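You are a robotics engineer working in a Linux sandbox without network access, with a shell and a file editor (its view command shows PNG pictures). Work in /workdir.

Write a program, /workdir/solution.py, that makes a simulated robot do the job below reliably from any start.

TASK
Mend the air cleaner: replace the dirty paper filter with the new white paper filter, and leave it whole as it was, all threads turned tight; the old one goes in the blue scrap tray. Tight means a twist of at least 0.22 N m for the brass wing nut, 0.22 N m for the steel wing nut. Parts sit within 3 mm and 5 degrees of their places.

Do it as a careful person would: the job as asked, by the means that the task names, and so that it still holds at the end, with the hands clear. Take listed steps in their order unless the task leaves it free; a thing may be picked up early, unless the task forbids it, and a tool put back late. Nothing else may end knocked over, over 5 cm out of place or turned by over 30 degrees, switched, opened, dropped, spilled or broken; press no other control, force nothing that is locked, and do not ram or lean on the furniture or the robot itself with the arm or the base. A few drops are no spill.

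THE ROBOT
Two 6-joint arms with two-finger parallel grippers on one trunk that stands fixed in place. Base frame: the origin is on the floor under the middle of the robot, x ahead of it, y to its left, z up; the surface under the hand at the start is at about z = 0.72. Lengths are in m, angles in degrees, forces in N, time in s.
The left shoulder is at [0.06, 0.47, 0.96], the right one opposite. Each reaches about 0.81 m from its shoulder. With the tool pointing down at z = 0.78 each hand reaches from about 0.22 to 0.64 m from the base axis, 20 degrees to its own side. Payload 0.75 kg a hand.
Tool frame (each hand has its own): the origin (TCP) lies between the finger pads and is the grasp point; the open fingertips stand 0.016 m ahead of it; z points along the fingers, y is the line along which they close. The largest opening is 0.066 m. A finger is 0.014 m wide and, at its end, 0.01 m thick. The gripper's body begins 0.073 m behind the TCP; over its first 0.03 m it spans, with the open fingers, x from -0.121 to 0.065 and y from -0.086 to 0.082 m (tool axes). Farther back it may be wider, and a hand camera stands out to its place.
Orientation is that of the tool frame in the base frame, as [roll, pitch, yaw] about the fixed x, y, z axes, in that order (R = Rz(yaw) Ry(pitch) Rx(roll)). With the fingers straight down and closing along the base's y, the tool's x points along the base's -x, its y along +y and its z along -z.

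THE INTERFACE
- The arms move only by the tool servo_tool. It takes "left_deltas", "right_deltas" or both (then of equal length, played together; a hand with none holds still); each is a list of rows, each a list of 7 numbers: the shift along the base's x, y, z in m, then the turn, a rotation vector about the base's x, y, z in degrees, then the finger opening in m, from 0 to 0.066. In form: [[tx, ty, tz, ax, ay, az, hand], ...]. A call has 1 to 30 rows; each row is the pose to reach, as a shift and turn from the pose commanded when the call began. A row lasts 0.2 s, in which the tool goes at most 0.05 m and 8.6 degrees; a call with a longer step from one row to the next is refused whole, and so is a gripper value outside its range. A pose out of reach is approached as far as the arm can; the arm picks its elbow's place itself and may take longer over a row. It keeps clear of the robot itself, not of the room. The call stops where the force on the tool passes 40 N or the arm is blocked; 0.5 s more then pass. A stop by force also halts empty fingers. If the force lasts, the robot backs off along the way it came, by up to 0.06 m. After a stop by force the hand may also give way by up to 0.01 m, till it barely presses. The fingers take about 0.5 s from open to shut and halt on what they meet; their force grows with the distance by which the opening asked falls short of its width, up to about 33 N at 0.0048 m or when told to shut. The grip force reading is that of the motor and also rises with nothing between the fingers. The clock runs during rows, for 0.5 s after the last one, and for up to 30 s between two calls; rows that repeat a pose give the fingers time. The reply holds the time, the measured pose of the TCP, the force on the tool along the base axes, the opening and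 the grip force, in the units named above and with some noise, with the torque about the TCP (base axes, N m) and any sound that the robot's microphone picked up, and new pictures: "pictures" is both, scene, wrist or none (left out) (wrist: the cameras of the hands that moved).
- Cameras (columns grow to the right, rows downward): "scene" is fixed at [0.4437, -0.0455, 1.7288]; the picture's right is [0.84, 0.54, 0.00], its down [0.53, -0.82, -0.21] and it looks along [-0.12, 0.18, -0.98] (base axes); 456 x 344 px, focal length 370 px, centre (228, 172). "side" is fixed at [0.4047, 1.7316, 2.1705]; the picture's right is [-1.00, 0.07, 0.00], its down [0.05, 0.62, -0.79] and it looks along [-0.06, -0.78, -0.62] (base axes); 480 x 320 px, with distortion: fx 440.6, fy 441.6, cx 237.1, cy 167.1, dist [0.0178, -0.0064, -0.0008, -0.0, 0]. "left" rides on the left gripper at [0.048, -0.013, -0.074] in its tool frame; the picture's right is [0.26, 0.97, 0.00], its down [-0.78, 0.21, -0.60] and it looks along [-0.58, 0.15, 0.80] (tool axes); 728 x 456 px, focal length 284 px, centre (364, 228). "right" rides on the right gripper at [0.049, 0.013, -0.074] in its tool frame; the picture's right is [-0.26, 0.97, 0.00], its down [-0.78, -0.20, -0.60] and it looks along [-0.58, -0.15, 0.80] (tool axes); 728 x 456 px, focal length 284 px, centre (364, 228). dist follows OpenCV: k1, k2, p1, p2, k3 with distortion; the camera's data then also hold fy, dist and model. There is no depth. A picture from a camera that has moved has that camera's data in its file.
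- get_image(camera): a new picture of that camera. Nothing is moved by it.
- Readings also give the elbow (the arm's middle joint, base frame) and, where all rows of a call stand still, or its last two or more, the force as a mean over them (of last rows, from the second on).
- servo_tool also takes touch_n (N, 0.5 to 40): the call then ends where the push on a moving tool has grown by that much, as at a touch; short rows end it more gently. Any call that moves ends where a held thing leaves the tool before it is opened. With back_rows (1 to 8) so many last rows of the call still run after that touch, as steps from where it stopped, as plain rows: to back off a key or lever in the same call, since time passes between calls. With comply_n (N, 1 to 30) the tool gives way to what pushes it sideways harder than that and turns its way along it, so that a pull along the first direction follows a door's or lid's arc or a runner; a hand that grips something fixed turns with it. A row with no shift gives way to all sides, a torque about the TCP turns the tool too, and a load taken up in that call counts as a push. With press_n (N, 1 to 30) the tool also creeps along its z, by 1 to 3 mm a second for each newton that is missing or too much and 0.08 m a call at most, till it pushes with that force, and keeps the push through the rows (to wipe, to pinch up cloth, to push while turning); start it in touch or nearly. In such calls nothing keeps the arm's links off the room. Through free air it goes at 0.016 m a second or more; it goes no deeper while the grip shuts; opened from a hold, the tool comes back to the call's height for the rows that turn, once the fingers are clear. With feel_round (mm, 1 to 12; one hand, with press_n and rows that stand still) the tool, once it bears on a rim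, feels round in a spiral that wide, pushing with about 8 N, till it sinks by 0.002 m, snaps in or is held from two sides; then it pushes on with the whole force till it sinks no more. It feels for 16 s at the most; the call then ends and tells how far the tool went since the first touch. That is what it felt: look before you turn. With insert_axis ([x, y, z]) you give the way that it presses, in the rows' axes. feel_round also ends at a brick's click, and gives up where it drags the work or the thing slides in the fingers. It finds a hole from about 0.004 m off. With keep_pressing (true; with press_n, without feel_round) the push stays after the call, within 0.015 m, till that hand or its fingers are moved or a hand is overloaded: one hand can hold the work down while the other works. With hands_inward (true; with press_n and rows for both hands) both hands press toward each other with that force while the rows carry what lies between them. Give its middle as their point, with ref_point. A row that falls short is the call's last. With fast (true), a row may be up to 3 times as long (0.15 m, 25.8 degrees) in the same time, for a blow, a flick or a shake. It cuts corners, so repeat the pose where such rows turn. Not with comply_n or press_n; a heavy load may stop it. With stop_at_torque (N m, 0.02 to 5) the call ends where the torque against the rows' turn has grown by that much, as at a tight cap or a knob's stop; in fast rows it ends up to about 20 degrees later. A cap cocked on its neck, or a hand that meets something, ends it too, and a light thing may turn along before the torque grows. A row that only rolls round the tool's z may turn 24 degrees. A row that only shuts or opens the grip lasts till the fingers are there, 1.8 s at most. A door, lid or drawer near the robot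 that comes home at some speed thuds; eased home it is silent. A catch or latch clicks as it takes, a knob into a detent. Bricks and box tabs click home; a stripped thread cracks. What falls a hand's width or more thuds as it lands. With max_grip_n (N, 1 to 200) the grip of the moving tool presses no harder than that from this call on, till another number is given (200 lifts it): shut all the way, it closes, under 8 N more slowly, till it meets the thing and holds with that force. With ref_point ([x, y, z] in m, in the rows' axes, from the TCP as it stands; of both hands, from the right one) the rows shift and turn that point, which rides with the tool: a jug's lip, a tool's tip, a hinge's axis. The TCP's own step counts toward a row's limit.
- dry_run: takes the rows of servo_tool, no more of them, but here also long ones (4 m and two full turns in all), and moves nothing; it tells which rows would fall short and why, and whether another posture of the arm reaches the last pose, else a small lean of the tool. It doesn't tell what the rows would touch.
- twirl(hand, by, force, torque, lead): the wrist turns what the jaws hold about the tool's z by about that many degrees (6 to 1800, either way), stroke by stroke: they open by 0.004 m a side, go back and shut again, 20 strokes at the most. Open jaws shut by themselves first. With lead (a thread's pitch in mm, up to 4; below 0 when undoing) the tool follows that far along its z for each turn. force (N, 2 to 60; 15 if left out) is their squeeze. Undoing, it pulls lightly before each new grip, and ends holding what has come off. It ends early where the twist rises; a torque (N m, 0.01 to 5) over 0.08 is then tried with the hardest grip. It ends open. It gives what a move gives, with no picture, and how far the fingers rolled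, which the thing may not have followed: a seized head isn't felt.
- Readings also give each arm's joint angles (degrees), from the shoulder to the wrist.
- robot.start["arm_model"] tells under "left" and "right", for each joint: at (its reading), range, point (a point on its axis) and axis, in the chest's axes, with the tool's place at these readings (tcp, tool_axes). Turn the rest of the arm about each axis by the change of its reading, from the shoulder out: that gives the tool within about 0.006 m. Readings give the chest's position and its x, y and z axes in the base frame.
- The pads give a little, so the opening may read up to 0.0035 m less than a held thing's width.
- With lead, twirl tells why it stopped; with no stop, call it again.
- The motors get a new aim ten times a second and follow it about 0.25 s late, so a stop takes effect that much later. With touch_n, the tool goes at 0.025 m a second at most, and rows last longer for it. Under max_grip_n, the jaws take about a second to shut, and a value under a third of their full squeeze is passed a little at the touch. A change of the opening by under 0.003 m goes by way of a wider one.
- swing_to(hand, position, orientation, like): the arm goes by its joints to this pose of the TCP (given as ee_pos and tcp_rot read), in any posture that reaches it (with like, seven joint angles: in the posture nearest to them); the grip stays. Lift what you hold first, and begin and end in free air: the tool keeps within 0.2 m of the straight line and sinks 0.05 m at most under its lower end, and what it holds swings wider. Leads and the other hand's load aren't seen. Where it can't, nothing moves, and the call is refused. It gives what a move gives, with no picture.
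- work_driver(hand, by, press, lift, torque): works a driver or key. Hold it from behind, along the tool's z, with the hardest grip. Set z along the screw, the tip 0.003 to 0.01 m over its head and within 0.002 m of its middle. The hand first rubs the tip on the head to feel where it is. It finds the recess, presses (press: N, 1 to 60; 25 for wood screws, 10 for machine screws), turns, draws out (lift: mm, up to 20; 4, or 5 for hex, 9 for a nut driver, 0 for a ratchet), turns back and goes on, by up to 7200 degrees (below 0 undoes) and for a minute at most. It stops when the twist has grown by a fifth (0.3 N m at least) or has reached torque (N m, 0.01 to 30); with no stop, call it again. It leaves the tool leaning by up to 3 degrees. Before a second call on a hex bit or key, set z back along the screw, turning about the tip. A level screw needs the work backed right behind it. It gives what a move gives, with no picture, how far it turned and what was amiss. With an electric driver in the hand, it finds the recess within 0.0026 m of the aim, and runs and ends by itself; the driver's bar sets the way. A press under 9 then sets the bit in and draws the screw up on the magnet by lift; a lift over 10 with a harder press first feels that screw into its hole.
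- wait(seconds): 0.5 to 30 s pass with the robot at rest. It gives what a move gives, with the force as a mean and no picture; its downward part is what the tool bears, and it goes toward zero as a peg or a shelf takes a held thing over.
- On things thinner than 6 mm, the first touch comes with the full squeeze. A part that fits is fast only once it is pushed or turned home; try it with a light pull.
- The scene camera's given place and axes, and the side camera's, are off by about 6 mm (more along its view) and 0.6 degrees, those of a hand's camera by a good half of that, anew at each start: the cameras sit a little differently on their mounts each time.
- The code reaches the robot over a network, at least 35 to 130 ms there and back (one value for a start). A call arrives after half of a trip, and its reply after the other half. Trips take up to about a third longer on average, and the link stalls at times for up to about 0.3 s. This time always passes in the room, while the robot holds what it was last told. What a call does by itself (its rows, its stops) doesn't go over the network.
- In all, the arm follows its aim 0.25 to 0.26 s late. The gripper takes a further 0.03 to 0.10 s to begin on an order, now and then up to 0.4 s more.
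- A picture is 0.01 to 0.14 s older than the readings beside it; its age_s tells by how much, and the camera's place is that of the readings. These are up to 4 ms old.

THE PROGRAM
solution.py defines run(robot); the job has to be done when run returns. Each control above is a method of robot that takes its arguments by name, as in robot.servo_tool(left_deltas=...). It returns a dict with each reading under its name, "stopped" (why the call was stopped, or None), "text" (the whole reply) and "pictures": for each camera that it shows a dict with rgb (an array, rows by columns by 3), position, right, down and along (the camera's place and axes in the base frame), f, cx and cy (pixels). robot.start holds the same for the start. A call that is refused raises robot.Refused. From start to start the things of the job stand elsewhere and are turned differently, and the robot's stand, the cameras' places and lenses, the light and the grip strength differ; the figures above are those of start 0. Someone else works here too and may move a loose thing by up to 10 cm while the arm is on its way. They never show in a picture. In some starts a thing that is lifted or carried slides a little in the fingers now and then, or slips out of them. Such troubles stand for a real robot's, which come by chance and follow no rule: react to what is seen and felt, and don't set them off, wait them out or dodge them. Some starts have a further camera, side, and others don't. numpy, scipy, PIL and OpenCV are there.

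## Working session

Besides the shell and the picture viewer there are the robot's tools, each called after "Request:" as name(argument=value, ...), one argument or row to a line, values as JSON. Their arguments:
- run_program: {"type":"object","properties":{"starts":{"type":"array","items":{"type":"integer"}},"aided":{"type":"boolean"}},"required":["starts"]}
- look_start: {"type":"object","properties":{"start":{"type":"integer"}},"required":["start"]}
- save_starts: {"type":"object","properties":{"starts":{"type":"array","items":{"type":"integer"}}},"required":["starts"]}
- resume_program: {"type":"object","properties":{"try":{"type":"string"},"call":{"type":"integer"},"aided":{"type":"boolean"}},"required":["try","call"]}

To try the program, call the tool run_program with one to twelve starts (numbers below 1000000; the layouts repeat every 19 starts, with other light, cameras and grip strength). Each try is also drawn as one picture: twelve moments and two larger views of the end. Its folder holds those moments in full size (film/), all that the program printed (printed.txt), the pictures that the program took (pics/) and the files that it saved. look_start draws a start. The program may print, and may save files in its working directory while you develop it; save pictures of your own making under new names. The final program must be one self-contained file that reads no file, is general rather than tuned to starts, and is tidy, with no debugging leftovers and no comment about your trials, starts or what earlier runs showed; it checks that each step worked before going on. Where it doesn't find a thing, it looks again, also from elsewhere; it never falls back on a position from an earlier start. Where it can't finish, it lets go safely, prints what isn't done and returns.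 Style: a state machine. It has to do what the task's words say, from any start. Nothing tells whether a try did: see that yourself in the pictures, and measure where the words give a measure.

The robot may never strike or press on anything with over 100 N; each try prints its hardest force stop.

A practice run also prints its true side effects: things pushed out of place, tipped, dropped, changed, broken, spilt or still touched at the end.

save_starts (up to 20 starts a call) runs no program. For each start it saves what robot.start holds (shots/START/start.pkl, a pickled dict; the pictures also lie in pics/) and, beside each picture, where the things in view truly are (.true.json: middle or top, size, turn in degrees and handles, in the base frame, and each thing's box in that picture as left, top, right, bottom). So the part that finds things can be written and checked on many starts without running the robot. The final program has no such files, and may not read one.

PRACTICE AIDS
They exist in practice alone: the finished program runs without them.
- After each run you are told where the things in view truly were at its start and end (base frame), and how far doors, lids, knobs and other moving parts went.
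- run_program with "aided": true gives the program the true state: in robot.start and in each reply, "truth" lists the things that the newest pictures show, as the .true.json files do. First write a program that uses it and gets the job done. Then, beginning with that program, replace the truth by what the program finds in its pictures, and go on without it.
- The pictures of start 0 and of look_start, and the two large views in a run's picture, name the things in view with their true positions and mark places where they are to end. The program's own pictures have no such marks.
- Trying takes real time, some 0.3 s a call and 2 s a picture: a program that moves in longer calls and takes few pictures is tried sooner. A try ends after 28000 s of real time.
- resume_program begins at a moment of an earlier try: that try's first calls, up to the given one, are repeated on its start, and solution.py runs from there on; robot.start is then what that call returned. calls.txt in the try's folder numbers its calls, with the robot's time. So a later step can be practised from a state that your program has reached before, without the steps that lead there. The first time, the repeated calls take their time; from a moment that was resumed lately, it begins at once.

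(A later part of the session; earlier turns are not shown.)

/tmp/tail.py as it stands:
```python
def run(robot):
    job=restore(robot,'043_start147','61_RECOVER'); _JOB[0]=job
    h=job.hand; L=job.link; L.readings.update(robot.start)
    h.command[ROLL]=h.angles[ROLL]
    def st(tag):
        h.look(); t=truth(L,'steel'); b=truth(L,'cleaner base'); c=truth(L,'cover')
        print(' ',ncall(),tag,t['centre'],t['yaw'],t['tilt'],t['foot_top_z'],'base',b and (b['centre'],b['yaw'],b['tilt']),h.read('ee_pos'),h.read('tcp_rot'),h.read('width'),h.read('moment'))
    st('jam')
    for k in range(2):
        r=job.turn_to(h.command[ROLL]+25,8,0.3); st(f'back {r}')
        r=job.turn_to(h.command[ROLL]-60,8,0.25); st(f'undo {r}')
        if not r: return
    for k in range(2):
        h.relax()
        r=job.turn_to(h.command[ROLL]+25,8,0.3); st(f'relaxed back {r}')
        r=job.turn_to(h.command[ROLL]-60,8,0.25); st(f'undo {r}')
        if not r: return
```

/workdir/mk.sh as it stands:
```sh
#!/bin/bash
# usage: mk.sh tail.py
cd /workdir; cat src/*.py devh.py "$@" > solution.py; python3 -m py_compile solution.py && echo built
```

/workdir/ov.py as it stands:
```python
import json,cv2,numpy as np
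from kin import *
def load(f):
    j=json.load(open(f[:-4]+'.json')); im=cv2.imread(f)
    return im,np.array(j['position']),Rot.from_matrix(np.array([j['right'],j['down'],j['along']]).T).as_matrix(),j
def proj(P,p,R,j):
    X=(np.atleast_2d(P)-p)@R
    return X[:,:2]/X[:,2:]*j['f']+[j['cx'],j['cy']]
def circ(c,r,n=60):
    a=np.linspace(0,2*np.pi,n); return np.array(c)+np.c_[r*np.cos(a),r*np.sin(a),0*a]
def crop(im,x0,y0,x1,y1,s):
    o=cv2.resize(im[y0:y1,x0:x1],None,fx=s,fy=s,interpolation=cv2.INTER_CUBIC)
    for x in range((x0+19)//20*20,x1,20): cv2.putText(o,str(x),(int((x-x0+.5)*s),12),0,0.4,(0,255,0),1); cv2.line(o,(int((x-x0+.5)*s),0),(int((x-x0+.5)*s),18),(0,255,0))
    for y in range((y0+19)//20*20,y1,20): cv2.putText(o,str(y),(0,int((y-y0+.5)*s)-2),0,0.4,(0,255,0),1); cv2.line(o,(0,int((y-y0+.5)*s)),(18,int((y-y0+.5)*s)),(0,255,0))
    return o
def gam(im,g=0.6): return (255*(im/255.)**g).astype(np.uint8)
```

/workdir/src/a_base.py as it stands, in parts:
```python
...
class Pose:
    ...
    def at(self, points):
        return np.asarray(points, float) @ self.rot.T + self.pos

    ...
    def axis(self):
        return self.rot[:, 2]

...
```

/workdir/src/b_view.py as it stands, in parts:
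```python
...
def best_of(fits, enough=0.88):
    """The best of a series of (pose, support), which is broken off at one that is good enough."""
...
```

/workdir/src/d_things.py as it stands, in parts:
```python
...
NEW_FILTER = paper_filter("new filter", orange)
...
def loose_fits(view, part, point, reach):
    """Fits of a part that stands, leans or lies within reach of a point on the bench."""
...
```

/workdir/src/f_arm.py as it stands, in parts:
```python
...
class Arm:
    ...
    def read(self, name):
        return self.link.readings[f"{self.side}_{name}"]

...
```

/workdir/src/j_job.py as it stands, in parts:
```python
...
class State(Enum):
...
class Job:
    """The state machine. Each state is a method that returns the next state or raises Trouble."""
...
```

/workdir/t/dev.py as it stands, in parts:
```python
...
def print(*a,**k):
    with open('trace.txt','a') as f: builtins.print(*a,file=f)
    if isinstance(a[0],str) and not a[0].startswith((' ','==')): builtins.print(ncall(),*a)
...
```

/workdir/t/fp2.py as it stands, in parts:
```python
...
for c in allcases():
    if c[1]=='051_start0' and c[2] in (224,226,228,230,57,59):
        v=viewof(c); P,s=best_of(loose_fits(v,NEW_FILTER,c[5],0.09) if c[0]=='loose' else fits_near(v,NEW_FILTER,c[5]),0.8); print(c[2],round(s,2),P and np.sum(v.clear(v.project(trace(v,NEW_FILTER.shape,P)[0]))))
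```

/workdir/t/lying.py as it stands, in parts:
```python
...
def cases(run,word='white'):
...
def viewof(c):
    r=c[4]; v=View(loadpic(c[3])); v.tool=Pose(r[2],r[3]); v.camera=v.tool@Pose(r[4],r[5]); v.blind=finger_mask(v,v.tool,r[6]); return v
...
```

```bash
cd /workdir && cat src/f_arm.py src/g_eye.py
```

```text
# ---------------------------------------------------------------- arms

WAIST, SHOULDER, ELBOW, FOREARM, WRIST, ROLL = range(6)
WIDE = 0.066
FINGERS_DOWN = np.diag([-1.0, 1.0, -1.0])
STRETCH = 0.59  # the farthest that a wrist is taken from its shoulder in free moves
USUAL_LAG = np.array([[-0.17, -2.2, -0.9, -0.13, -0.33, -0.25], [0.14, -0.1, 0.0, 0.13, 0.22, 0.22]])
LAG_SPREAD = np.array([0.4, 1.3, 0.8, 0.5, 0.6, 0.5])


class Trouble(Exception):
    """A step did not do what it should."""


class Link:
    """The robot, with its newest readings."""

    def __init__(self, robot):
        self.robot = robot
        self.readings = dict(robot.start)

    def call(self, name, **arguments):
        try:
            reply = getattr(self.robot, name)(**arguments)
        except self.robot.Refused as refusal:
            raise Trouble(f"the robot refused {name}: {refusal}") from refusal
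        self.readings.update(reply)
        return reply


class Chain:
    """An arm's six joints. Angles are in degrees, and a rising roll turns a nut tight."""

    def __init__(self, start, side):
        model = start["arm_model"][side]
        points = np.array([*model["point"], model["tcp"]]) + start["chest position"]
        self.shoulder = points[1]
        self.upper, self.fore, self.hand = np.linalg.norm(points[[3, 5, 7]] - points[[1, 3, 5]], axis=1)
        crank = model["at"][3] - angle_between(points[3] - points[1], points[5] - points[3])
        self.low, self.high = np.array(model["range"])[[0, 1, 3, 4, 5, 6]].T + [0, crank, -crank, 0, 0, 0]

    def forward(self, angles):
        upper = about_z(angles[WAIST]) @ about_y(angles[SHOULDER])
        fore = upper @ about_y(angles[ELBOW])
        hand = fore @ about_z(angles[FOREARM]) @ about_y(angles[WRIST]) @ about_z(angles[ROLL])
        return Pose(self.shoulder + (self.upper * upper + self.fore * fore + self.hand * hand)[:, 2], hand)

    def inverse(self, pose):
        wrist = self.wrist(pose)
        elbow = np.arccos(np.clip((wrist @ wrist - self.upper ** 2 - self.fore ** 2) / (2 * self.upper * self.fore),
                                  -1, 1))
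        shoulder = angle_between(wrist, UP) - bearing([self.upper + self.fore * np.cos(elbow),
                                                       self.fore * np.sin(elbow)])
        hand = (about_z(bearing(wrist)) @ about_y(shoulder + np.degrees(elbow))).T @ pose.rot
        return np.array([bearing(wrist), shoulder, np.degrees(elbow), bearing(hand[:, 2]),
                         angle_between(hand[:, 2], UP), bearing([-hand[2, 0], hand[2, 1]])])

    def wrist(self, pose):
        return pose.pos - self.hand * pose.axis - self.shoulder

    def azimuth(self, point):
        return bearing(point - self.shoulder)

    def reaches(self, pose, stretch=STRETCH, spare=4):
        if not 0.2 < np.linalg.norm(self.wrist(pose)) <= stretch:
            return False
        angles = self.inverse(pose)
        return bool(np.all((angles > self.low + spare) & (angles < self.high - spare)))

    def eased(self, pose, stretch=STRETCH):
        """The pose, leant just enough to bring the wrist within reach."""
        hinge = np.radians(unit(np.cross(pose.axis, pose.pos - self.shoulder)))
        for lean in np.arange(0, 60, 0.5):
            leant = Pose(pose.pos, turn(hinge * lean) @ pose.rot)
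            if np.linalg.norm(self.wrist(leant)) <= stretch:
                return leant
        return pose


class Arm:
    """One arm. Each joint trails its command by an amount that depends on the way it is going: `lag` holds that
    for both ways and is learnt from the readings. `sag` is the hand's tilt that the readings don't show.
    After a call that ended early the arm is `adrift`: its command is known only roughly."""

    def __init__(self, link, side):
        self.link, self.side = link, side
        self.chain = Chain(link.robot.start, side)
        self.lag = USUAL_LAG.copy()
        self.way = np.ones(6, int)
        self.sag = np.zeros(3)
        self.command = self.meant = self.angles
        self.opening = WIDE
        self.adrift = True

    def read(self, name):
        return self.link.readings[f"{self.side}_{name}"]

    @property
    def angles(self):
        rot = Rotation.from_euler("xyz", self.read("tcp_rot"), degrees=True).as_matrix()
        return self.chain.inverse(Pose(self.read("ee_pos"), rot))

    @property
    def pose(self):
        return self.pose_at(self.angles)

    @property
    def twist(self):
        """The torque with which the hand turns clockwise."""
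        return float(-self.pose.axis @ self.read("moment"))

    def sagged(self, pose, share=1.0):
        return Pose(pose.pos, turn(about_z(self.chain.azimuth(pose.pos)) @ self.sag * share) @ pose.rot)

    def pose_at(self, angles):
        return self.sagged(self.chain.forward(angles))

    def level(self, seen_up):
        """Learns the sag from the direction in which an upright thing seems to stand."""
        self.sag = self.sag + about_z(-self.chain.azimuth(self.pose.pos)) @ turn_vector(tilt_onto(seen_up, UP))

    def send(self, rows, **options):
        """Plays rows. Returns whether a stop on torque ended them; any other early end is trouble."""
        reply = self.link.call("servo_tool", **{f"{self.side}_deltas": np.array(rows, float).tolist()},
                               pictures="none", **options)
        if reply["stopped"] or "as far as the arm can" in reply["text"] and np.array(rows)[:, :6].any():
            self.meant, self.adrift = self.angles, True
            if "torque grew" not in str(reply["stopped"]):
                self.command = self.meant
                raise Trouble(f"the {self.side} arm stopped: {reply['stopped'] or 'out of reach'}")
            self.command = np.r_[self.command[:ROLL], self.meant[ROLL]]
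        return bool(reply["stopped"])

    def play(self, commands, hold=1):
        commands = list(commands) + [commands[-1]] * hold
        for batch in np.array_split(commands, (len(commands) + 20) // 21):
            first = self.chain.forward(self.command)
            aims = [self.chain.forward(command) for command in batch]
            self.send([[*(aim.pos - first.pos), *np.degrees(turn_vector(aim.rot @ first.rot.T)), self.opening]
                       for aim in aims])
            self.command = batch[-1]

    def follow(self, path, learn=True):
        """Takes the joints along a list of angles."""
        commands, asked = [self.command], np.zeros(6, bool)
        for angles in path:
            going = np.abs(angles - self.meant) > 0.02
            self.way = np.where(going, angles > self.meant, self.way).astype(int)
            self.meant = np.where(going, angles, self.meant)
            asked |= going
            commands += self.rows_between(commands[-1], np.where(going, angles + self.lag[self.way, range(6)],
                                                                 commands[-1]))
        self.play(commands[1:])
        if learn:
            self.lag[self.way, range(6)] += 0.3 * asked * (not self.adrift) * np.clip(self.meant - self.angles, -1, 1)
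            self.lag = np.sort(np.clip(self.lag, USUAL_LAG - LAG_SPREAD, USUAL_LAG + LAG_SPREAD), axis=0)
            self.meant = self.angles

    def rows_between(self, a, b):
        start, end = self.chain.forward(a), self.chain.forward(b)
        count = int(max(np.linalg.norm(end.pos - start.pos) / 0.047,
                        np.degrees(np.linalg.norm(turn_vector(end.rot @ start.rot.T))) / 8.3)) + 1
        return list(np.linspace(a, b, count + 1)[1:])

    def move(self, *goals, step=0.03, learn=True):
        """Takes the tool along straight lines through the goals."""
        path = [self.meant]
        for goal in goals:
            goal = self.chain.eased(self.sagged(goal, -1), 0.601)
            start, first, last = self.chain.forward(path[-1]), path[-1], self.chain.inverse(goal)
            if not self.chain.reaches(goal, 0.602, 1.5):
                raise Trouble(f"the {self.side} arm cannot reach {np.round(goal.pos, 3)}")
            swing = turn_vector(tilt_onto(start.axis, goal.axis))
            count = int(max(np.linalg.norm(goal.pos - start.pos) / step,
                            np.degrees(np.linalg.norm(swing)) / 5, abs(last[ROLL] - first[ROLL]) / 6.5)) + 1
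            for share in np.linspace(0, 1, count + 1)[1:]:
                angles = self.chain.inverse(Pose(start.pos + (goal.pos - start.pos) * share,
                                                 turn(swing * share) @ start.rot))
                angles[ROLL] = first[ROLL] + (last[ROLL] - first[ROLL]) * share
                path.append(angles)
        self.follow(path[1:], learn)

    def swing(self, goal):
        """Goes to a pose in free air, after which the command is known exactly."""
        self.link.call("swing_to", hand=self.side, position=goal.pos.tolist(), like=list(self.read("joint angles")),
                       orientation=Rotation.from_matrix(goal.rot).as_euler("xyz", degrees=True).tolist())
        self.command, self.meant, self.adrift = self.chain.inverse(goal), self.angles, False

    def steps_to(self, point, target):
        """The turns of shoulder, forearm and wrist that bring a point of the tool onto a target close by,
        and how far each of them moves it."""
        angles = self.angles
        here = self.pose_at(angles).at(point)
        joints = np.eye(6)[[SHOULDER, FOREARM, WRIST]]
        motions = np.array([self.pose_at(angles + 0.1 * joint).at(point) - here for joint in joints]) / 0.1
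        steps = np.linalg.solve(motions.T, target - here)
        return joints * steps[:, None], np.abs(steps) * np.linalg.norm(motions, axis=1)

    def trim(self, point, target, across, along=np.inf):
        """Brings a point of the tool onto a target; without `along`, onto the shoulder's arc through it."""
        for _ in range(10):
            steps, sizes = self.steps_to(point, target)
            wrong = sizes > [along, across, across]
            if not wrong.any():
                return
            self.meant = self.angles
            self.follow([self.meant + np.clip(wrong @ steps, -2, 2)])

    def dip(self, point, rise):
        """Raises or lowers a point of the tool a little by the shoulder alone, which cannot stray sideways."""
        self.meant = self.angles
        step = self.steps_to(point, self.pose.at(point) + UP * rise)[0][0]
        self.follow([self.meant + step * share for share in (0.33, 0.67, 1)], learn=False)

    def nudge(self, rise):
        """The same for an arm that may be adrift: the command creeps on till the tool has followed, then slackens."""
        start, way = self.pose.pos[2], -np.sign(rise) * np.eye(6)[SHOULDER]
        for _ in range(16):
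            if (self.pose.pos[2] - start) / rise > 0.75:
                break
            self.play([self.command + 0.14 * way], hold=0)
        self.play([self.command - 0.8 * way], hold=0)
        self.meant = self.angles

    def slide(self, goal, step, push=8.0):
        """Goes straight to a pose above or below, step by step. Returns False if the tool meets something on the way.
        The push at which it gives up includes the joints' friction, which is higher on the way up."""
        start = self.pose_at(self.meant).pos
        way = unit(goal.pos - start)
        push += 7 * (way[2] > 0)
        for pos in np.linspace(start, goal.pos, int(np.linalg.norm(goal.pos - start) / step) + 2)[1:]:
            before = self.pose.pos
            self.move(Pose(pos, goal.rot), learn=False)
            force, slowed = -way[2] * self.read("contact_force")[2], (self.pose.pos - before) @ way < 0.5 * step
            if force > (push if slowed else push + 5) or (pos - self.pose.pos) @ way > 0.02:
                return False
        return True

    def relax(self):
        """Stops pushing, wherever the tool is."""
        self.meant = self.angles
        self.play(self.rows_between(self.command, self.meant + self.lag.mean(0)), hold=0)

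    def grip(self, opening, force=200.0):
        self.opening = opening
        self.send([[0, 0, 0, 0, 0, 0, opening]] * 2, max_grip_n=force)
        return self.read("width")

    def spin(self, rows, shift=np.zeros(3), **options):
        """Plays rows of (roll, share of the shift, opening). Returns whether a stop on torque ended them."""
        aim = self.chain.forward(self.command)
        roll, share, self.opening = rows[-1]
        if self.send([[*(shift * share), *(aim.axis * roll), opening] for roll, share, opening in rows], **options):
            return True
        self.command = self.chain.inverse(aim.shifted(shift * share)) + np.eye(6)[ROLL] * roll
        self.meant = self.angles
        return False


PAD = np.array([0, 0, 0.008])  # where the finger pads bear, in the tool's frame


def grasp_pose(point, heading, lean, spin=0.0, axis=UP):
    """The tool with its pads at a point of a part whose axis is given. For an upright part the camera looks toward
    the heading, and a positive lean brings the camera over the point."""
    rot = tilt_onto(UP, axis) @ about_z(heading) @ about_y(lean) @ about_z(spin) @ FINGERS_DOWN
    return Pose(point - rot @ PAD, rot)


@cache
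def hand_outline(opening, snug=False):
    """Points on the outside of a hand, in the tool's frame. Its body is a cross; unless the outline is to be snug,
    the corners are filled in."""
    fingers = [(x * side, (opening / 2 + out) * flank, z)
               for x, out, z in ((0.007, 0, 0.016), (0.007, 0.01, 0.016), (0.011, 0, -0.002), (0.015, 0.02, -0.02),
                                 (0.025, 0.004, -0.03), (0.025, 0.037, -0.032), (0.025, 0.06, -0.05))
               for side in (-1, 1) for flank in (-1, 1)]
    body = grid([-0.121, *np.linspace(-0.1, 0.04, 8), 0.065], np.linspace(-0.086, 0.086, 9), [-0.068])
    if snug:
        body = body[np.abs(body[:, :2]).min(1) < 0.045]
    return np.vstack([fingers, body, *(circle(0.055, z, 12)[0] for z in (-0.11, -0.16, -0.21))])


class Hand(Arm):
    """An arm with its camera, whose place on the hand is measured from where the fingers show,
    and with the part that it holds."""

    def __init__(self, link, side):
        super().__init__(link, side)
        self.outward = 1 if side == "left" else -1
        self.mount = self.pose.inverse() @ View(link.robot.start["pictures"][side]).camera
        self.calibrated = self.levelled = self.resting = False
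        self.part = self.hold = None

    def look(self):
        view = View(self.link.call("get_image", camera=self.side)["pictures"][self.side])
        view.camera = self.pose @ self.mount
        if not self.calibrated and self.part is None:
            fingers = find_fingers(view, self.pose, self.read("width"))
            if fingers is not None:
                self.mount, self.calibrated = fingers.inverse() @ view.camera, True
                view.camera = self.pose @ self.mount
        view.blind = finger_mask(view, self.pose, self.read("width"))
        return view

    def would_see(self, tool, shape, pose):
        """How many points of a shape's edges would show past the fingers and the held part, with the tool at a pose."""
        view = View(self.link.robot.start["pictures"][self.side]).behind(self.part.shape, tool @ self.hold)
        view.camera = tool @ self.mount
        view.blind = finger_mask(view, tool, self.read("width"))
        return view.clear(view.project(trace(view, shape, pose)[0]), 15).sum()

    @property
    def held(self):
        return self.pose @ self.hold

    def grips(self, part):
        return -0.004 < self.read("width") - part.width < 0.005

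    @property
    def has_part(self):
        """Whether the fingers still hold their part; a nut that has slid down is held by its wings."""
        part = self.part
        return part is not None and (self.grips(part) or not part.is_round and 0.0018 < self.read("width") < 0.0042)

    def carrying(self, point, rot, axis=UP):
        """The tool's pose, turned nearly as given, in which the held part's axis goes out from a point."""
        rot = tilt_onto(rot @ self.hold.axis, axis) @ rot
        return Pose(point - rot @ self.hold.pos, rot)

    def play(self, commands, hold=1):
        super().play(commands, hold)
        if self.part and self.opening == 0 and not self.has_part:
            raise Trouble(f"the {self.part.name} has slipped out of the fingers")

    def hold_fits(self, view):
        """Fits of the held part: first as it was held, then as it may have slid and swung between the pads.
        A swing has to fit clearly better to count."""
        part, pivot = self.part, UP * self.part.pad
        for across, swing in [(0.004, 0)] + [(0.012, swing) for swing in (0, -5, 5, -11, 11, -19, 19)]:
            guess = self.held.turned(turn(self.pose.rot[:, 1] * np.radians(swing)), self.pose.at(PAD))
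            if not part.is_round:
                near = sight_shifts(view, guess.at(pivot), across / 2, across / 2, 0.002)
                guess = best_yaw(view, part.shape, guess, near)
            for pose, support in locate(view, part.shape, guess, pivot, across, 3 if part.is_round else 1.5):
                yield pose, support - 0.1 * bool(swing)

    def see_hold(self, view):
        """Measures how the part lies in the fingers."""
        pose, support = best_of(self.hold_fits(view), 0.84)
        if not self.has_part or support < 0.45:
            raise Trouble(f"the {self.part.name} is not in the fingers as it should be")
        self.hold = self.pose.inverse() @ pose

    def raised(self, pose, height):
        return self.chain.eased(pose.shifted(UP * max(height - pose.pos[2], 0)))

    def go(self, goal):
        """Goes to a pose by way of a height at which the hand and its load clear everything. Between two postures
        that differ much it hangs the hand straight down, which keeps the wrist from flipping."""
        droop = max(-(hand_outline(WIDE) @ pose.rot[2]).min() for pose in (self.pose, goal))
        height = BENCH_Z + STUD_TOP + 0.025 + max(np.linalg.norm(self.hold.pos) if self.part else 0.03, droop)
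        self.resting = False
        if self.adrift:
            self.move(self.raised(self.pose, height), learn=False)
            self.swing(self.chain.forward(self.command))
        swing = angle_between(self.pose.axis, goal.axis)
        if np.linalg.norm((goal.pos - self.pose.pos)[:2]) < 0.025 and swing < 45:
            return self.move(goal)
        way = [self.pose] if self.pose.pos[2] < height - 0.005 else []
        if swing > 60:
            way.append(grasp_pose((self.pose.pos + goal.pos) / 2, self.chain.azimuth(goal.pos), 0))
        if goal.pos[2] < height - 0.005:
            way.append(goal)
        return self.move(*(self.raised(pose, height) for pose in way), goal)

    def rest(self):
        if not self.resting:
            if self.pose.pos[2] < 1.0:
                self.move(self.raised(self.pose, 1.02))
            self.swing(Pose([0.28, 0.55 * self.outward, 1.05], FINGERS_DOWN))
            self.resting = True
```

```bash
cd /workdir && grep -n "crooked" runs/*/trace.txt | grep -v False | cut -c1-170 | head -20; (time timeout 500 python3 t/cock3.py cover) > tmp/c1.txt 2>&1 & (time timeout 500 python3 t/cock3.py foam white) > tmp/c2.txt 2>&1; wait; cat tmp/c1.txt tmp/c2.txt | cut -c1-200
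```

```text
runs/034_start42/trace.txt:6: 111 crooked cover True [ 17.3 -10.9  57.6] ax [ 0.01 -0.01  1.  ] c0.43! 0.51 0.56 0.57 0.62 0.49 0.52 0.59 0.53
runs/039_start57/trace.txt:269: 520 crooked new filter True [-2.6 -0.5 68.1] ax [0.15 0.04 0.99] 0.67 n0.67! 0.4 0.44 0.52 0.46 0.79 0.8 0.37 0.8
runs/039_start74/trace.txt:201: 398 crooked new filter True [-13.1  -2.6  77.1] ax [ 0.13 -0.02  0.99] 0.72 n0.54! 0.5 0.57 0.49 0.55 0.6 0.52 0.48 0.85
runs/039_start74/trace.txt:215: 412 crooked new filter True [-14.1  -2.7  79.2] ax [ 0.13 -0.01  0.99] 0.74 n0.58! 0.53 0.46 0.53 0.45 0.87 0.46 0.44 0.42
runs/039_start74/trace.txt:220: 416 crooked new filter True [-15.9  -0.9  74.1] ax [0.25 0.02 0.97] 0.67 0.68 0.64 0.98 0.98 0.92
runs/039_start74/trace.txt:223: 418 crooked new filter True [-10.1  -0.1  73.6] ax [0.15 0.   0.99] 0.98 0.96 0.96 0.99
runs/039_start74/trace.txt:226: 420 crooked new filter True [-13.7  -0.2  74.8] ax [0.22 0.   0.98] 0.96 0.98 0.98 1.0
039_63 True [ 1. -0.1 2.8] 0.94 c0 True False [0.9 1.6 2.6] 1.7 | cover@[1 0] z68 t2 
040_87 True [-3.8 -2.3 2.5] 0.65 c True False [-3.7  1.1  3. ] 2.7 | cover@[0 2] z66 t3 
040_90 True [ 1. -1.2 4.3] c0.8    True False [ 0.6 -0.8  3.6] 0.3 | cover@[0 1] z67 t3 
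047_160 True [-1.4 -0.7 1.5] 0.66 c True False [-2.7 -0.7  2.7] 2.1 | cover@[0 1] z67 t2 
047_165 True [-0.6 0.5 1.2] 0.88 c0 True True [-1.2  0.4  1.4] 0.4 | cover@[1 0] z66 t0 
cover 30 [ 0.0333 -0.2     0.39  ] [0.516  0.5007 0.335 ] 1.6401219466856725

real	0m58.557s
user	0m56.264s
sys	0m0.727s
039_72 True [0. 2.9 0.3] 0.9 f0.93 True False [-0.   2.8  0.3] 0.1 | foam@[3 0] z70 t0 
047_157 True [2.1 2.1 0.4] 0.86 f0. True False [2.  2.  0.5] 0.1 | foam@[ 2 -2] z70 t0 
foam 33 [0.3667 0.5212 0.0485] [0.9578 0.8964 0.4135] 2.5179356624028344
039_57 False n0.57!                False False None False | white@[-1  2] z71 t4 
039_57 True [-2.6 -0.5 2.1]        True False [-8.5 -2.4  7.8] 8.7 | white@[-2  4] z70 t9 
039_58 True [ 0.7 0.4 -1.2] 0.84 n True True [ 0.7  0.4 -1.2] 0.1 | white@[ 0 -1] z66 t0 
039_71 True [-2.6 -5. 9.8] n0.66   True False [-2.6 -5.   9.8] 0.4 | white@[-3  1] z70 t5 
039_74 True [-13.1 -2.6 11.1]      True False [-9.7  0.1  8.8] 8.7 | white@[0 5] z69 t9 
white 32 [ 0.0688 -0.0437 -0.6531] [0.5021 0.4962 0.2586] 1.16619037896906

real	1m45.698s
user	1m42.012s
sys	0m1.474s
```

```bash
cd /workdir && cat > /tmp/plan.py <<'EOF'
PLAN=[(NEW_FILTER,3)]
MOST_TROUBLES=3
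_step3=Job.step
def _step4(self):
    if time.time()-_T0>800 and self.state is not State.LEAVE:
        print('TIME CAP'); self.state=State.LEAVE; return
    _step3(self)
Job.step=_step4
EOF
./mk.sh t/dev.py /tmp/plan.py t/topple.py
```

```text
built
```

Request:
run_program(
  starts=[0,3,8,11],
  aided=true,
)

```text
start 0: the program ran to its end; ended at 783 s after 406 calls; force stops 0; side effects: none; picture: runs/052_start0/film.png
truly, at the start (base frame, m): white paper filter middle [0.397, 0.321, 0.75], turned -51.0 degrees; air cleaner cover middle [0.405, 0.05, 0.837], turned -90.0 degrees; steel wing nut middle [0.405, 0.05, 0.897], turned -90.0 degrees; scrap top [0.4, -0.15, 0.724], turned -90.0 degrees; air cleaner base middle [0.405, 0.05, 0.81], turned -90.0 degrees; blue scrap tray middle [0.4, -0.15, 0.735], turned -90.0 degrees
truly, at the end (base frame, m): white paper filter middle [0.467, 0.228, 0.746], turned -124.0 degrees; air cleaner cover middle [0.405, 0.05, 0.837], turned -90.0 degrees; steel wing nut middle [0.405, 0.05, 0.897], turned -90.0 degrees; scrap top [0.4, -0.15, 0.724], turned -90.0 degrees; microfibre cloth middle [0.44, -0.471, 0.723]; combination pliers middle [0.79, 0.687, 0.719], turned -90.0 degrees; pliers jaw middle [0.789, 0.702, 0.72], turned to 0.0 degrees (shut 0.0, open 32.0); hex head screw middle [0.826, 0.728, 0.717], turned 20.0 degrees; hex head screw middle [0.805, 0.795, 0.717], turned -93.0 degrees
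truly, parts that move: pliers jaw turns from 0 (shut) to 32 (open) degrees: 0 at the start, 0 to 0 on the way, 0 at the end; top left small parts cabinet drawer slides from 0 (shut) to 125 (open) mm: 0 at the start, 0 to 0 on the way, 0 at the end; second left small parts cabinet drawer slides from 0 (shut) to 125 (open) mm: 0 at the start, 0 to 0 on the way, 0 at the end; third left small parts cabinet drawer slides from 0 (shut) to 125 (open) mm: 0 at the start, 0 to 0 on the way, 0 at the end; ground fault test key slides from 0 (shut) to 3 (open) mm: -0 at the start, -0 to -0 on the way, -0 at the end
32 CYCLE new filter 0 ok in 18 calls
100 CYCLE new filter 1 ok in 64 calls
207 SURVEY: the new filter is not to be seen
306 SURVEY: the new filter is not to be seen
406 SURVEY: the new filter is not to be seen
406 TIME CAP
406 CYCLE new filter 2 FAILED in 303 calls

start 3: the program ran to its end; ended at 581 s after 318 calls; force stops 0; side effects: none; picture: runs/052_start3/film.png
truly, at the start (base frame, m): white paper filter middle [0.433, 0.262, 0.75], turned -113.0 degrees; air cleaner cover middle [0.305, 0.1, 0.837], turned -90.0 degrees; steel wing nut middle [0.305, 0.1, 0.897], turned -90.0 degrees; scrap top [0.3, -0.1, 0.724], turned -90.0 degrees; air cleaner base middle [0.305, 0.1, 0.81], turned -90.0 degrees; blue scrap tray middle [0.3, -0.1, 0.735], turned -90.0 degrees
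truly, at the end (base frame, m): white paper filter middle [0.464, 0.115, 0.746], turned 7.0 degrees; air cleaner cover middle [0.305, 0.1, 0.837], turned -90.0 degrees; steel wing nut middle [0.305, 0.1, 0.897], turned -90.0 degrees; scrap top [0.3, -0.1, 0.724], turned -90.0 degrees; air cleaner base middle [0.305, 0.1, 0.81], turned -90.0 degrees; blue scrap tray middle [0.3, -0.1, 0.735], turned -90.0 degrees; microfibre cloth middle [0.34, -0.421, 0.723]; torch middle [0.545, -0.23, 0.742], turned -90.0 degrees; plug-in light middle [0.828, -0.03, 0.736], turned -90.0 degrees; wire nut middle [0.794, -0.095, 0.725], turned 110.0 degrees; steel parts dish middle [0.7, -0.22, 0.741], turned -90.0 degrees
truly, parts that move: pliers jaw turns from 0 (shut) to 32 (open) degrees: 0 at the start, 0 to 0 on the way, 0 at the end
19 PICK_UP: the new filter is not where it was
53 CYCLE new filter 0 ok in 39 calls
147 CYCLE new filter 1 ok in 91 calls
251 CYCLE new filter 2 ok in 100 calls
318 TIME CAP
318 CYCLE new filter 3 FAILED in 63 calls

start 8: the program ran to its end; ended at 572 s after 324 calls; force stops 0; side effects: none; picture: runs/052_start8/film.png
truly, at the start (base frame, m): white paper filter middle [0.318, 0.277, 0.75], turned 82.0 degrees; air cleaner cover middle [0.305, 0.1, 0.837], turned -90.0 degrees; steel wing nut middle [0.305, 0.1, 0.897], turned -90.0 degrees; scrap top [0.3, -0.1, 0.724], turned -90.0 degrees; blue scrap tray middle [0.3, -0.1, 0.735], turned -90.0 degrees; air cleaner base middle [0.305, 0.1, 0.81], turned -90.0 degrees
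truly, at the end (base frame, m): white paper filter middle [0.461, 0.1, 0.746], turned 165.0 degrees; air cleaner cover middle [0.305, 0.1, 0.837], turned -90.0 degrees; steel wing nut middle [0.305, 0.1, 0.897], turned -90.0 degrees; scrap top [0.3, -0.1, 0.724], turned -90.0 degrees; air cleaner base middle [0.305, 0.1, 0.81], turned -90.0 degrees; blue scrap tray middle [0.3, -0.1, 0.735], turned -90.0 degrees; microfibre cloth middle [0.341, -0.421, 0.723]; nut driver middle [0.59, -0.45, 0.735], turned -92.0 degrees; torch middle [0.545, -0.23, 0.742], turned -90.0 degrees
32 CYCLE new filter 0 ok in 18 calls
146 CYCLE new filter 1 ok in 111 calls
252 CYCLE new filter 2 ok in 102 calls
324 TIME CAP
324 CYCLE new filter 3 FAILED in 69 calls

start 11: the program ran to its end; ended at 496 s after 288 calls; force stops 0; side effects: none; picture: runs/052_start11/film.png
truly, at the start (base frame, m): white paper filter middle [0.324, 0.256, 0.75], turned 7.0 degrees; air cleaner cover middle [0.355, 0.05, 0.837], turned -90.0 degrees; steel wing nut middle [0.355, 0.05, 0.897], turned -90.0 degrees; scrap top [0.35, -0.15, 0.724], turned -90.0 degrees; blue scrap tray middle [0.35, -0.15, 0.735], turned -90.0 degrees; air cleaner base middle [0.355, 0.05, 0.81], turned -90.0 degrees; torch middle [0.595, -0.28, 0.742], turned -90.0 degrees
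truly, at the end (base frame, m): white paper filter middle [0.513, 0.056, 0.75], turned -82.0 degrees; air cleaner cover middle [0.355, 0.05, 0.837], turned -90.0 degrees; steel wing nut middle [0.355, 0.05, 0.897], turned -90.0 degrees; scrap top [0.35, -0.15, 0.724], turned -90.0 degrees; air cleaner base middle [0.355, 0.05, 0.81], turned -90.0 degrees; blue scrap tray middle [0.35, -0.15, 0.735], turned -90.0 degrees; microfibre cloth middle [0.391, -0.471, 0.723]; torch middle [0.595, -0.28, 0.742], turned -90.0 degrees; plug-in light middle [0.878, -0.08, 0.736], turned -90.0 degrees; steel parts dish middle [0.75, -0.27, 0.741], turned -90.0 degrees
truly, parts that move: pliers jaw turns from 0 (shut) to 32 (open) degrees: 0 at the start, 0 to 0 on the way, 0 at the end
28 CYCLE new filter 0 ok in 14 calls
130 CYCLE new filter 1 ok in 98 calls
225 CYCLE new filter 2 ok in 91 calls
267 CYCLE new filter 3 ok in 38 calls
```

```bash
cd /workdir; awk '/CYCLE new filter 1/{f=1} f' runs/052_start0/trace.txt | grep -v '^        T' | cut -c1-190 | head -50; for s in 3 8 11; do echo; echo $s; grep -E "^==|CYCLE|plan|search|: the" runs/052_start$s/trace.txt | cut -c1-170 | tail -22; done
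```

```text
CYCLE new filter 1 ok in 64 calls
 103 grip (0.066,) w 0.0661 f 0.0
== 103 RECOVER new filter sim 202 real 258
 104 grip (0.066,) w 0.0661 f 0.1
 106 grip (0.066,) w 0.0661 f 0.0
== 107 SURVEY new filter sim 207 real 263
 112 inspect ok site [414.5  41.8 720.1] y-92.7 sag [-0.8 -1.7  0. ] cover[-0.3  0.1 65.4] steel[  0.6  -0.4 169.1]  0.31 0.89 0.89 0.89 .. 14 .. 0.89 0.91 0.91 c0.87 s0.93
 112 crooked new filter False [ 0.  0. 66.] ax [0. 0. 1.] 0.89 0.89 0.89 0.89 .. 17 .. 0.34 0.31 0.41 0.32 0.37
 112 bears new filter False  n0.59!
 113 inspect ok site [414.4  40.9 719.6] y-92.8 sag [-0.8 -1.8  0. ] cover[ 0.4 -0.3 66.5] steel[ -0.5   0.2 167.5]  0.9 0.91 0.91 c0.88 s0.93
 118 inspect ok site [401.7  49.7 718.8] y-92.2 sag [-1.5 -0.   0. ] cover[ 0.1 -0.3 66.2] steel[ -0.9  -0.6 170.1]  0.28 0.83 0.83 0.83 .. 14 .. 0.83 0.91 0.91 c0.87 s0.89
 118 crooked new filter False [ 0.  0. 66.] ax [0. 0. 1.] 0.89 0.89 0.89 0.89 n0.41!
 118 bears new filter False  n0.41!
 119 inspect ok site [401.4  50.2 718.4] y-92.1 sag [-1.6 -0.1  0. ] cover[-0.  -0.3 66.2] steel[ -0.8  -0.5 169.8]  0.87 0.88 0.88 0.88 .. 14 .. 0.87 0.89 0.89 c0.86 s0.88
 123 loose left at [461.1 223.6 720. ] (array([439.6, 229.1, 745. ]), array([ 0.99, -0.1 , -0.09])) 0.37 0.53 0.96 0.44 .. 13 .. 0.45 0.46 0.52 0.41 0.37
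 125 loose left at [394.  328.1 720. ] (array([424.6, 238.8, 708.7]), array([-0.  ,  0.01,  1.  ])) 0.43
 127 loose left at [401.4  50.2 718.4] None 
 131 loose right at [401.4  50.2 718.4] None 
 135 loose left at [520. 110. 720.] None 
 139 loose right at [520. -20. 720.] None 
 143 loose left at [390. 240. 720.] (array([430.5, 227.9, 701.2]), array([0.01, 0.01, 1.  ])) 0.43
 145 loose left at [520. 240. 720.] (array([436.8, 232.1, 743.2]), array([ 0.99, -0.1 ,  0.11])) 0.68 0.61 0.61 0.61 .. 12 .. 0.47 0.59 0.47 0.48 0.48
 149 loose right at [ 520. -150.  720.] None 
 153 loose left at [650. 110. 720.] None 
 158 loose right at [650. -20. 720.] None 
 162 loose left at [650. 240. 720.] None 
 166 loose right at [ 650. -150.  720.] None 
 170 loose left at [390. 370. 720.] None 
 174 loose right at [ 390. -280.  720.] None 
 178 loose left at [520. 370. 720.] None 
 182 loose right at [ 520. -280.  720.] None 
 186 loose left at [650. 370. 720.] None 
 188 loose left at [780. 240. 720.] None 0.76 0.83 0.76 0.71 .. 12 .. 0.76 0.74 0.7 0.78 0.55
 193 loose right at [ 780. -150.  720.] None 0.6 0.56 0.54 0.72 0.56 0.52 0.46 0.36 0.46 0.6
 197 loose left at [390. 500. 720.] None 
 199 loose left at [520. 500. 720.] None 
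 201 loose left at [780. 370. 720.] None 0.82 0.65 0.66 0.8 .. 12 .. 0.67 0.58 0.63 0.35 0.46
 203 loose left at [650. 500. 720.] None 
 205 loose left at [390. 630. 720.] None 
 207 loose left at [520. 630. 720.] None 
 207 search new filter TROUBLE  T white [467 228] z-11 t96
SURVEY: the new filter is not to be seen
== 207 RECOVER new filter sim 404 real 534
 208 grip (0.066,) w 0.0661 f 0.2
 210 grip (0.066,) w 0.0661 f 0.1
== 211 SURVEY new filter sim 409 real 539
 215 inspect ok site [414.9  41.5 719.5] y-92.8 sag [-0.9 -1.8  0. ] cover[-0.4  0.1 65.6] steel[ -0.4   0.  167.8]  0.35 0.84 0.84 0.84 .. 14 .. 0.84 0.92 0.92 c0.88 s0.94
 215 crooked new filter False [ 0.  0. 66.] ax [0. 0. 1.] 0.9 0.91 0.91 0.9 .. 17 .. 0.38 0.33 0.4 0.31 0.36
 215 bears new filter False  n0.57!
 216 inspect ok site [414.7  40.8 719.4] y-92.7 sag [-0.9 -1.9  0. ] cover[ 1.1 -0.5 67.3] steel[  0.2  -0.4 168.7]  0.9 0.9 0.9 0.92 0.92 c0.88 s0.91

3
CYCLE new filter 1 ok in 91 calls
== 151 RECOVER new filter sim 279 real 391
== 155 SURVEY new filter sim 284 real 396
 180 search new filter (array([422.4, 227.2, 733.4]), array([-0.6 , -0.79, -0.12]), 58)  T white [401 208] z-18 t96 | base [0.305, 0.1] y-90.0
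== 180 CHOOSE new filter sim 335 real 477
   plan left lean 100 take 61 [0.4224 0.2272 0.7495] slanting leave -71 [0.4482 0.0704 0.7495]
== 180 PICK_UP new filter sim 335 real 480
== 199 SET_DOWN new filter sim 361 real 520
== 215 SURVEY new filter sim 394 real 568
 229 search new filter (array([433.7,  66.3, 733.5]), array([-0.01,  1.  , -0.09]), -92)  T white [431 103] z-13 t96 | base [0.305, 0.1] y-90.0
== 229 CHOOSE new filter sim 422 real 608
   plan left lean 35 take -87 [0.4337 0.0663 0.7492] slanting leave 98 None
== 229 PICK_UP new filter sim 422 real 609
CYCLE new filter 2 ok in 100 calls
== 255 RECOVER new filter sim 468 real 667
== 259 SURVEY new filter sim 473 real 671
 275 search new filter (array([277.7, 285.9, 749.2]), array([-0.97, -0.23, -0.13]), 15)  T white [250 282] z-14 t96 | base [0.305, 0.1] y-90.0
== 275 CHOOSE new filter sim 510 real 734
   plan left lean 115 take 10 [0.2777 0.2859 0.7522] slanting leave -84 [0.4644 0.0856 0.7522]
== 275 PICK_UP new filter sim 510 real 738
== 299 SET_DOWN new filter sim 544 real 788
CYCLE new filter 3 FAILED in 63 calls

8
== 154 SURVEY new filter sim 264 real 362
 170 search new filter (array([471.9, 187.4, 750.5]), array([-0.79, -0.61, -0.12]), 38)  T white [447 169] z-18 t96 | base [0.305, 0.1] y-90.0
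== 170 CHOOSE new filter sim 303 real 428
   plan left lean 85 take 16 [0.4719 0.1874 0.7535] slanting leave -72 [0.4626 0.0403 0.7535]
== 170 PICK_UP new filter sim 303 real 434
== 197 SET_DOWN new filter sim 343 real 489
== 213 SURVEY new filter sim 372 real 530
 231 search new filter (array([458.8,  42.3, 744.2]), array([-0.05,  1.  , -0.07]), -93)  T white [456  72] z-10 t96 | base [0.305, 0.1] y-90.0
== 231 CHOOSE new filter sim 406 real 578
   plan left lean 35 take -87 [0.4588 0.0423 0.7492] slanting leave 99 None
== 231 PICK_UP new filter sim 406 real 580
CYCLE new filter 2 ok in 102 calls
== 255 RECOVER new filter sim 445 real 628
== 259 SURVEY new filter sim 450 real 632
 275 search new filter (array([334.9, 312.7, 749.6]), array([-0.97, -0.23, -0.12]), 15)  T white [305 308] z-7 t96 | base [0.305, 0.1] y-90.0
== 275 CHOOSE new filter sim 487 real 699
   plan left lean 100 take 20 [0.3349 0.3127 0.7526] slanting leave -85 [0.4637 0.0704 0.7526]
== 275 PICK_UP new filter sim 487 real 703
== 293 SET_DOWN new filter sim 515 real 745
== 310 SURVEY new filter sim 544 real 785
 324 search new filter (array([465. ,  71.3, 749.5]), array([-0.11,  0.99, -0.11]), -82)  T white [461 100] z-14 t96 | base [0.305, 0.1] y-90.0
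CYCLE new filter 3 FAILED in 69 calls

11
CYCLE new filter 1 ok in 98 calls
== 134 RECOVER new filter sim 239 real 336
== 138 SURVEY new filter sim 244 real 340
 154 search new filter (array([399.5, 293.5, 749.7]), array([-0.52,  0.84, -0.11]), -60)  T white [377 319] z-18 t96 | base [0.355, 0.05] y-90.0
== 154 CHOOSE new filter sim 276 real 396
   plan left lean -60 take 123 [0.3995 0.2935 0.7527] slanting leave -103 [0.505 0.055 0.72 ]
== 154 PICK_UP new filter sim 276 real 398
== 174 SET_DOWN new filter sim 310 real 442
== 193 SURVEY new filter sim 342 real 495
 207 search new filter (array([518.9,  62.7, 715. ]), array([ 0.  , -0.01,  1.  ]), 0)  T white [516  62] z0 t0 | base [0.355, 0.05] y-90.0
== 207 CHOOSE new filter sim 367 real 532
   plan left lean 20 take 98 [0.5189 0.0627 0.7204]  leave 100 None
== 207 PICK_UP new filter sim 367 real 532
CYCLE new filter 2 ok in 91 calls
== 229 RECOVER new filter sim 401 real 575
== 233 SURVEY new filter sim 406 real 579
 249 search new filter (array([372.6, 229. , 747.2]), array([ 0.31,  0.94, -0.11]), -105)  T white [378 258] z-16 t96 | base [0.355, 0.05] y-90.0
== 249 CHOOSE new filter sim 438 real 631
   plan left lean 40 take -108 [0.3726 0.229  0.7502] slanting leave 100 None
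== 249 PICK_UP new filter sim 438 real 632
CYCLE new filter 3 ok in 38 calls
== 267 SET_DOWN new filter sim 467 real 675
```

```bash
cd /workdir && python3 vv.py 052_start0 123,145,143,125 2 - 1 && cat t/lying.py | head -40
```

```text
# offline test of the fits of a lying part on recorded pictures
exec(open('/workdir/vv.py').read().split("if __name__")[0])
import re
def cases(run,word='white'):
    d=sorted(glob.glob(f'/workdir/runs/{run}*'))[0]; L=pickle.load(open(d+'/log.pkl','rb')); R=recs(run); have={r[0]:r for r in R}
    fs=[f for f in sorted(glob.glob(d+'/pics/*.png'),key=lambda f:int(os.path.basename(f).split('_')[0])) if not os.path.basename(f).startswith('000')]
    idx={}; k=0
    for i,e in enumerate(L):
        if e[0]=='get_image': idx[i+1]=fs[k]; k+=1
    known=None; out=[]
    for l in open(d+'/trace.txt'):
        m=re.match(r' (\d+) (loose|bench|search)',l)
        if not m: continue
        n=int(m.group(1))
        if m.group(2)=='search':
            v=re.findall(r'\[([^\]]*)\]',l)
            if 'TROUBLE' not in l:
                p,a=(np.array(eval('['+x+']')) for x in v[:2]); known=Pose(p/1000,tilt_onto(UP,unit(a)))
            continue
        r=have[n]; t=[t for t in L[n-1][2].get('truth',[]) if word in t['name']]
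        t=t[0] if t else None
        if m.group(2)=='loose': out.append(('loose',run,n,idx[n],r,np.array(list(map(float,re.search(r'at \[([^\]]*)\]',l).group(1).split())))/1000,t))
        else:
            out.append(('bench',run,n,idx[n],r,known,t))
            if r[7]: known=Pose(r[7][0][1],r[7][0][2])
    return out
def viewof(c):
    r=c[4]; v=View(loadpic(c[3])); v.tool=Pose(r[2],r[3]); v.camera=v.tool@Pose(r[4],r[5]); v.blind=finger_mask(v,v.tool,r[6]); return v
def allcases():
    C=[c for s in (0,2,4,17) for c in cases(f'051_start{s}/'[:-1]+'') if c[6] and c[6]['tilt']>30]
    return C
```

View /workdir/tmp/a.png

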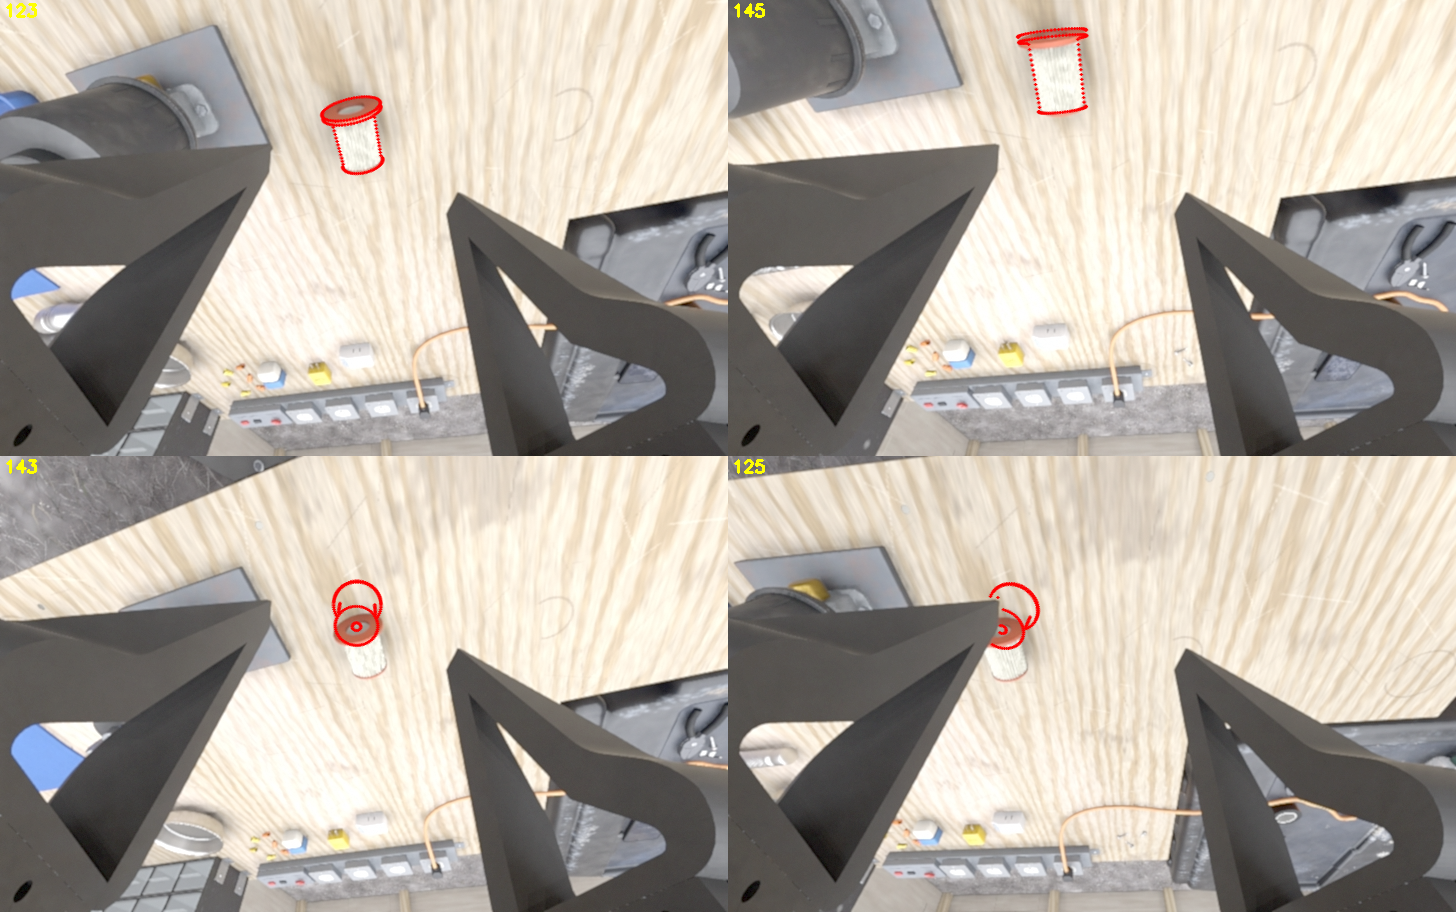

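```bash
cd /workdir && ls -t t | head -12; cat t/fp.py 2>/dev/null
```

```text
fp2.py
fp.py
fell2.py
lying2.py
lying_run.py
lying.py
topple.py
refind3.py
refind2.py
refind.py
dev.py
drift2.py
exec(open('/workdir/t/lying.py').read())
half=int(sys.argv[1]); words={COVER:'cover',SLEEVE:'foam',OLD_FILTER:'dirty',NEW_FILTER:'white'}
out=[]
for d in sorted(glob.glob('/workdir/runs/03[5689]_*')+glob.glob('/workdir/runs/04[079]_*')):
    run=os.path.basename(d); T=open(d+'/trace.txt').read(); seen=set()
    for m in re.finditer(r' (\d+) loose (\w+) at \[([^\]]*)\] (.*)',T):
        p=np.array(list(map(float,m[3].split())))/1000; key=(m[2],tuple(np.round(p[:2]*20)))
        if key not in seen: seen.add(key); out.append((run,int(m[1]),p))
out=out[:12]+out[12::3]
for run,n,p in out[half::2]:
    try: v,_=getview(run,n)
    except Exception as e: continue
    d=f'/workdir/runs/{run}'; L=pickle.load(open(d+'/log.pkl','rb')); off=min(int(f.split('ck_')[1].split('_')[0]) for f in glob.glob(d+'/ck_*')); tr=L[n-off-1][2].get('truth',[]); s=''
    for part,w in words.items():
        P,sup=best_of(loose_fits(v,part,p,0.09),0.86); t=[t for t in tr if w in t['name']]; t=t[0] if t else None
        near=t and np.abs((np.array(t['centre'])-p)[:2]).max()<0.1 and t['centre'][2]<0.79
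        good=P and t and np.linalg.norm(P.at(part.middle)-t['centre'])<0.025
        if near or sup>0.62: s+=f" | {w} {'IS t%d'%t['tilt'] if near else 'absent'} {sup:.2f} {'good' if good else 'WRONG'} t{angle_between(P.axis,UP) if P else 0:.0f}"
    print(run,n,s,flush=True)
```

```bash
cd /workdir && cat > t/lying3.py <<'EOF'
exec(open('/workdir/t/lying.py').read())
half=int(sys.argv[1]); NEW_FILTER.rims=eval(sys.argv[2])
C=[c for r in ('051_start0','051_start2','051_start4','051_start17','052_start0','052_start3','052_start8','052_start11') for c in cases(r) if c[6] and c[6]['tilt']>30 and c[0]=='loose']
seen=Counter(); out=[]
for c in C:
    t=np.array(c[6]['centre']); key=(c[1],tuple(np.round(t,2)),tuple(np.round(c[5][:2]*30)),c[4][1]); seen[key]+=1
    if seen[key]==1 and np.abs(c[5]-t)[:2].max()<0.1: out.append(c)
for c in out:
    t=np.array(c[6]['centre']); v=viewof(c); R=[]
    for r in loose_fits(v,NEW_FILTER,c[5],0.09):
        R.append(r)
        if r[1]>0.8: break
    p,s=best_of(R)
    print(c[1][2:].replace('start',''),c[2],c[4][1][0],'%.2f'%s,p and (int(np.linalg.norm(1000*(p.at(NEW_FILTER.middle)-t))),p.axis.round(1)),flush=True)
EOF
(time python3 t/lying3.py 0 '((0.029,0.002),(0.0227,0.0599))') > tmp/c1.txt 2>&1 &
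python3 t/lying3.py 0 '((0.029,0.002),(0.019,0.06))' > tmp/c2.txt 2>&1; wait; paste tmp/c1.txt tmp/c2.txt | column -t -s$'\t' | sed 's/array//g'
```

```text
bash: column: command not found
```

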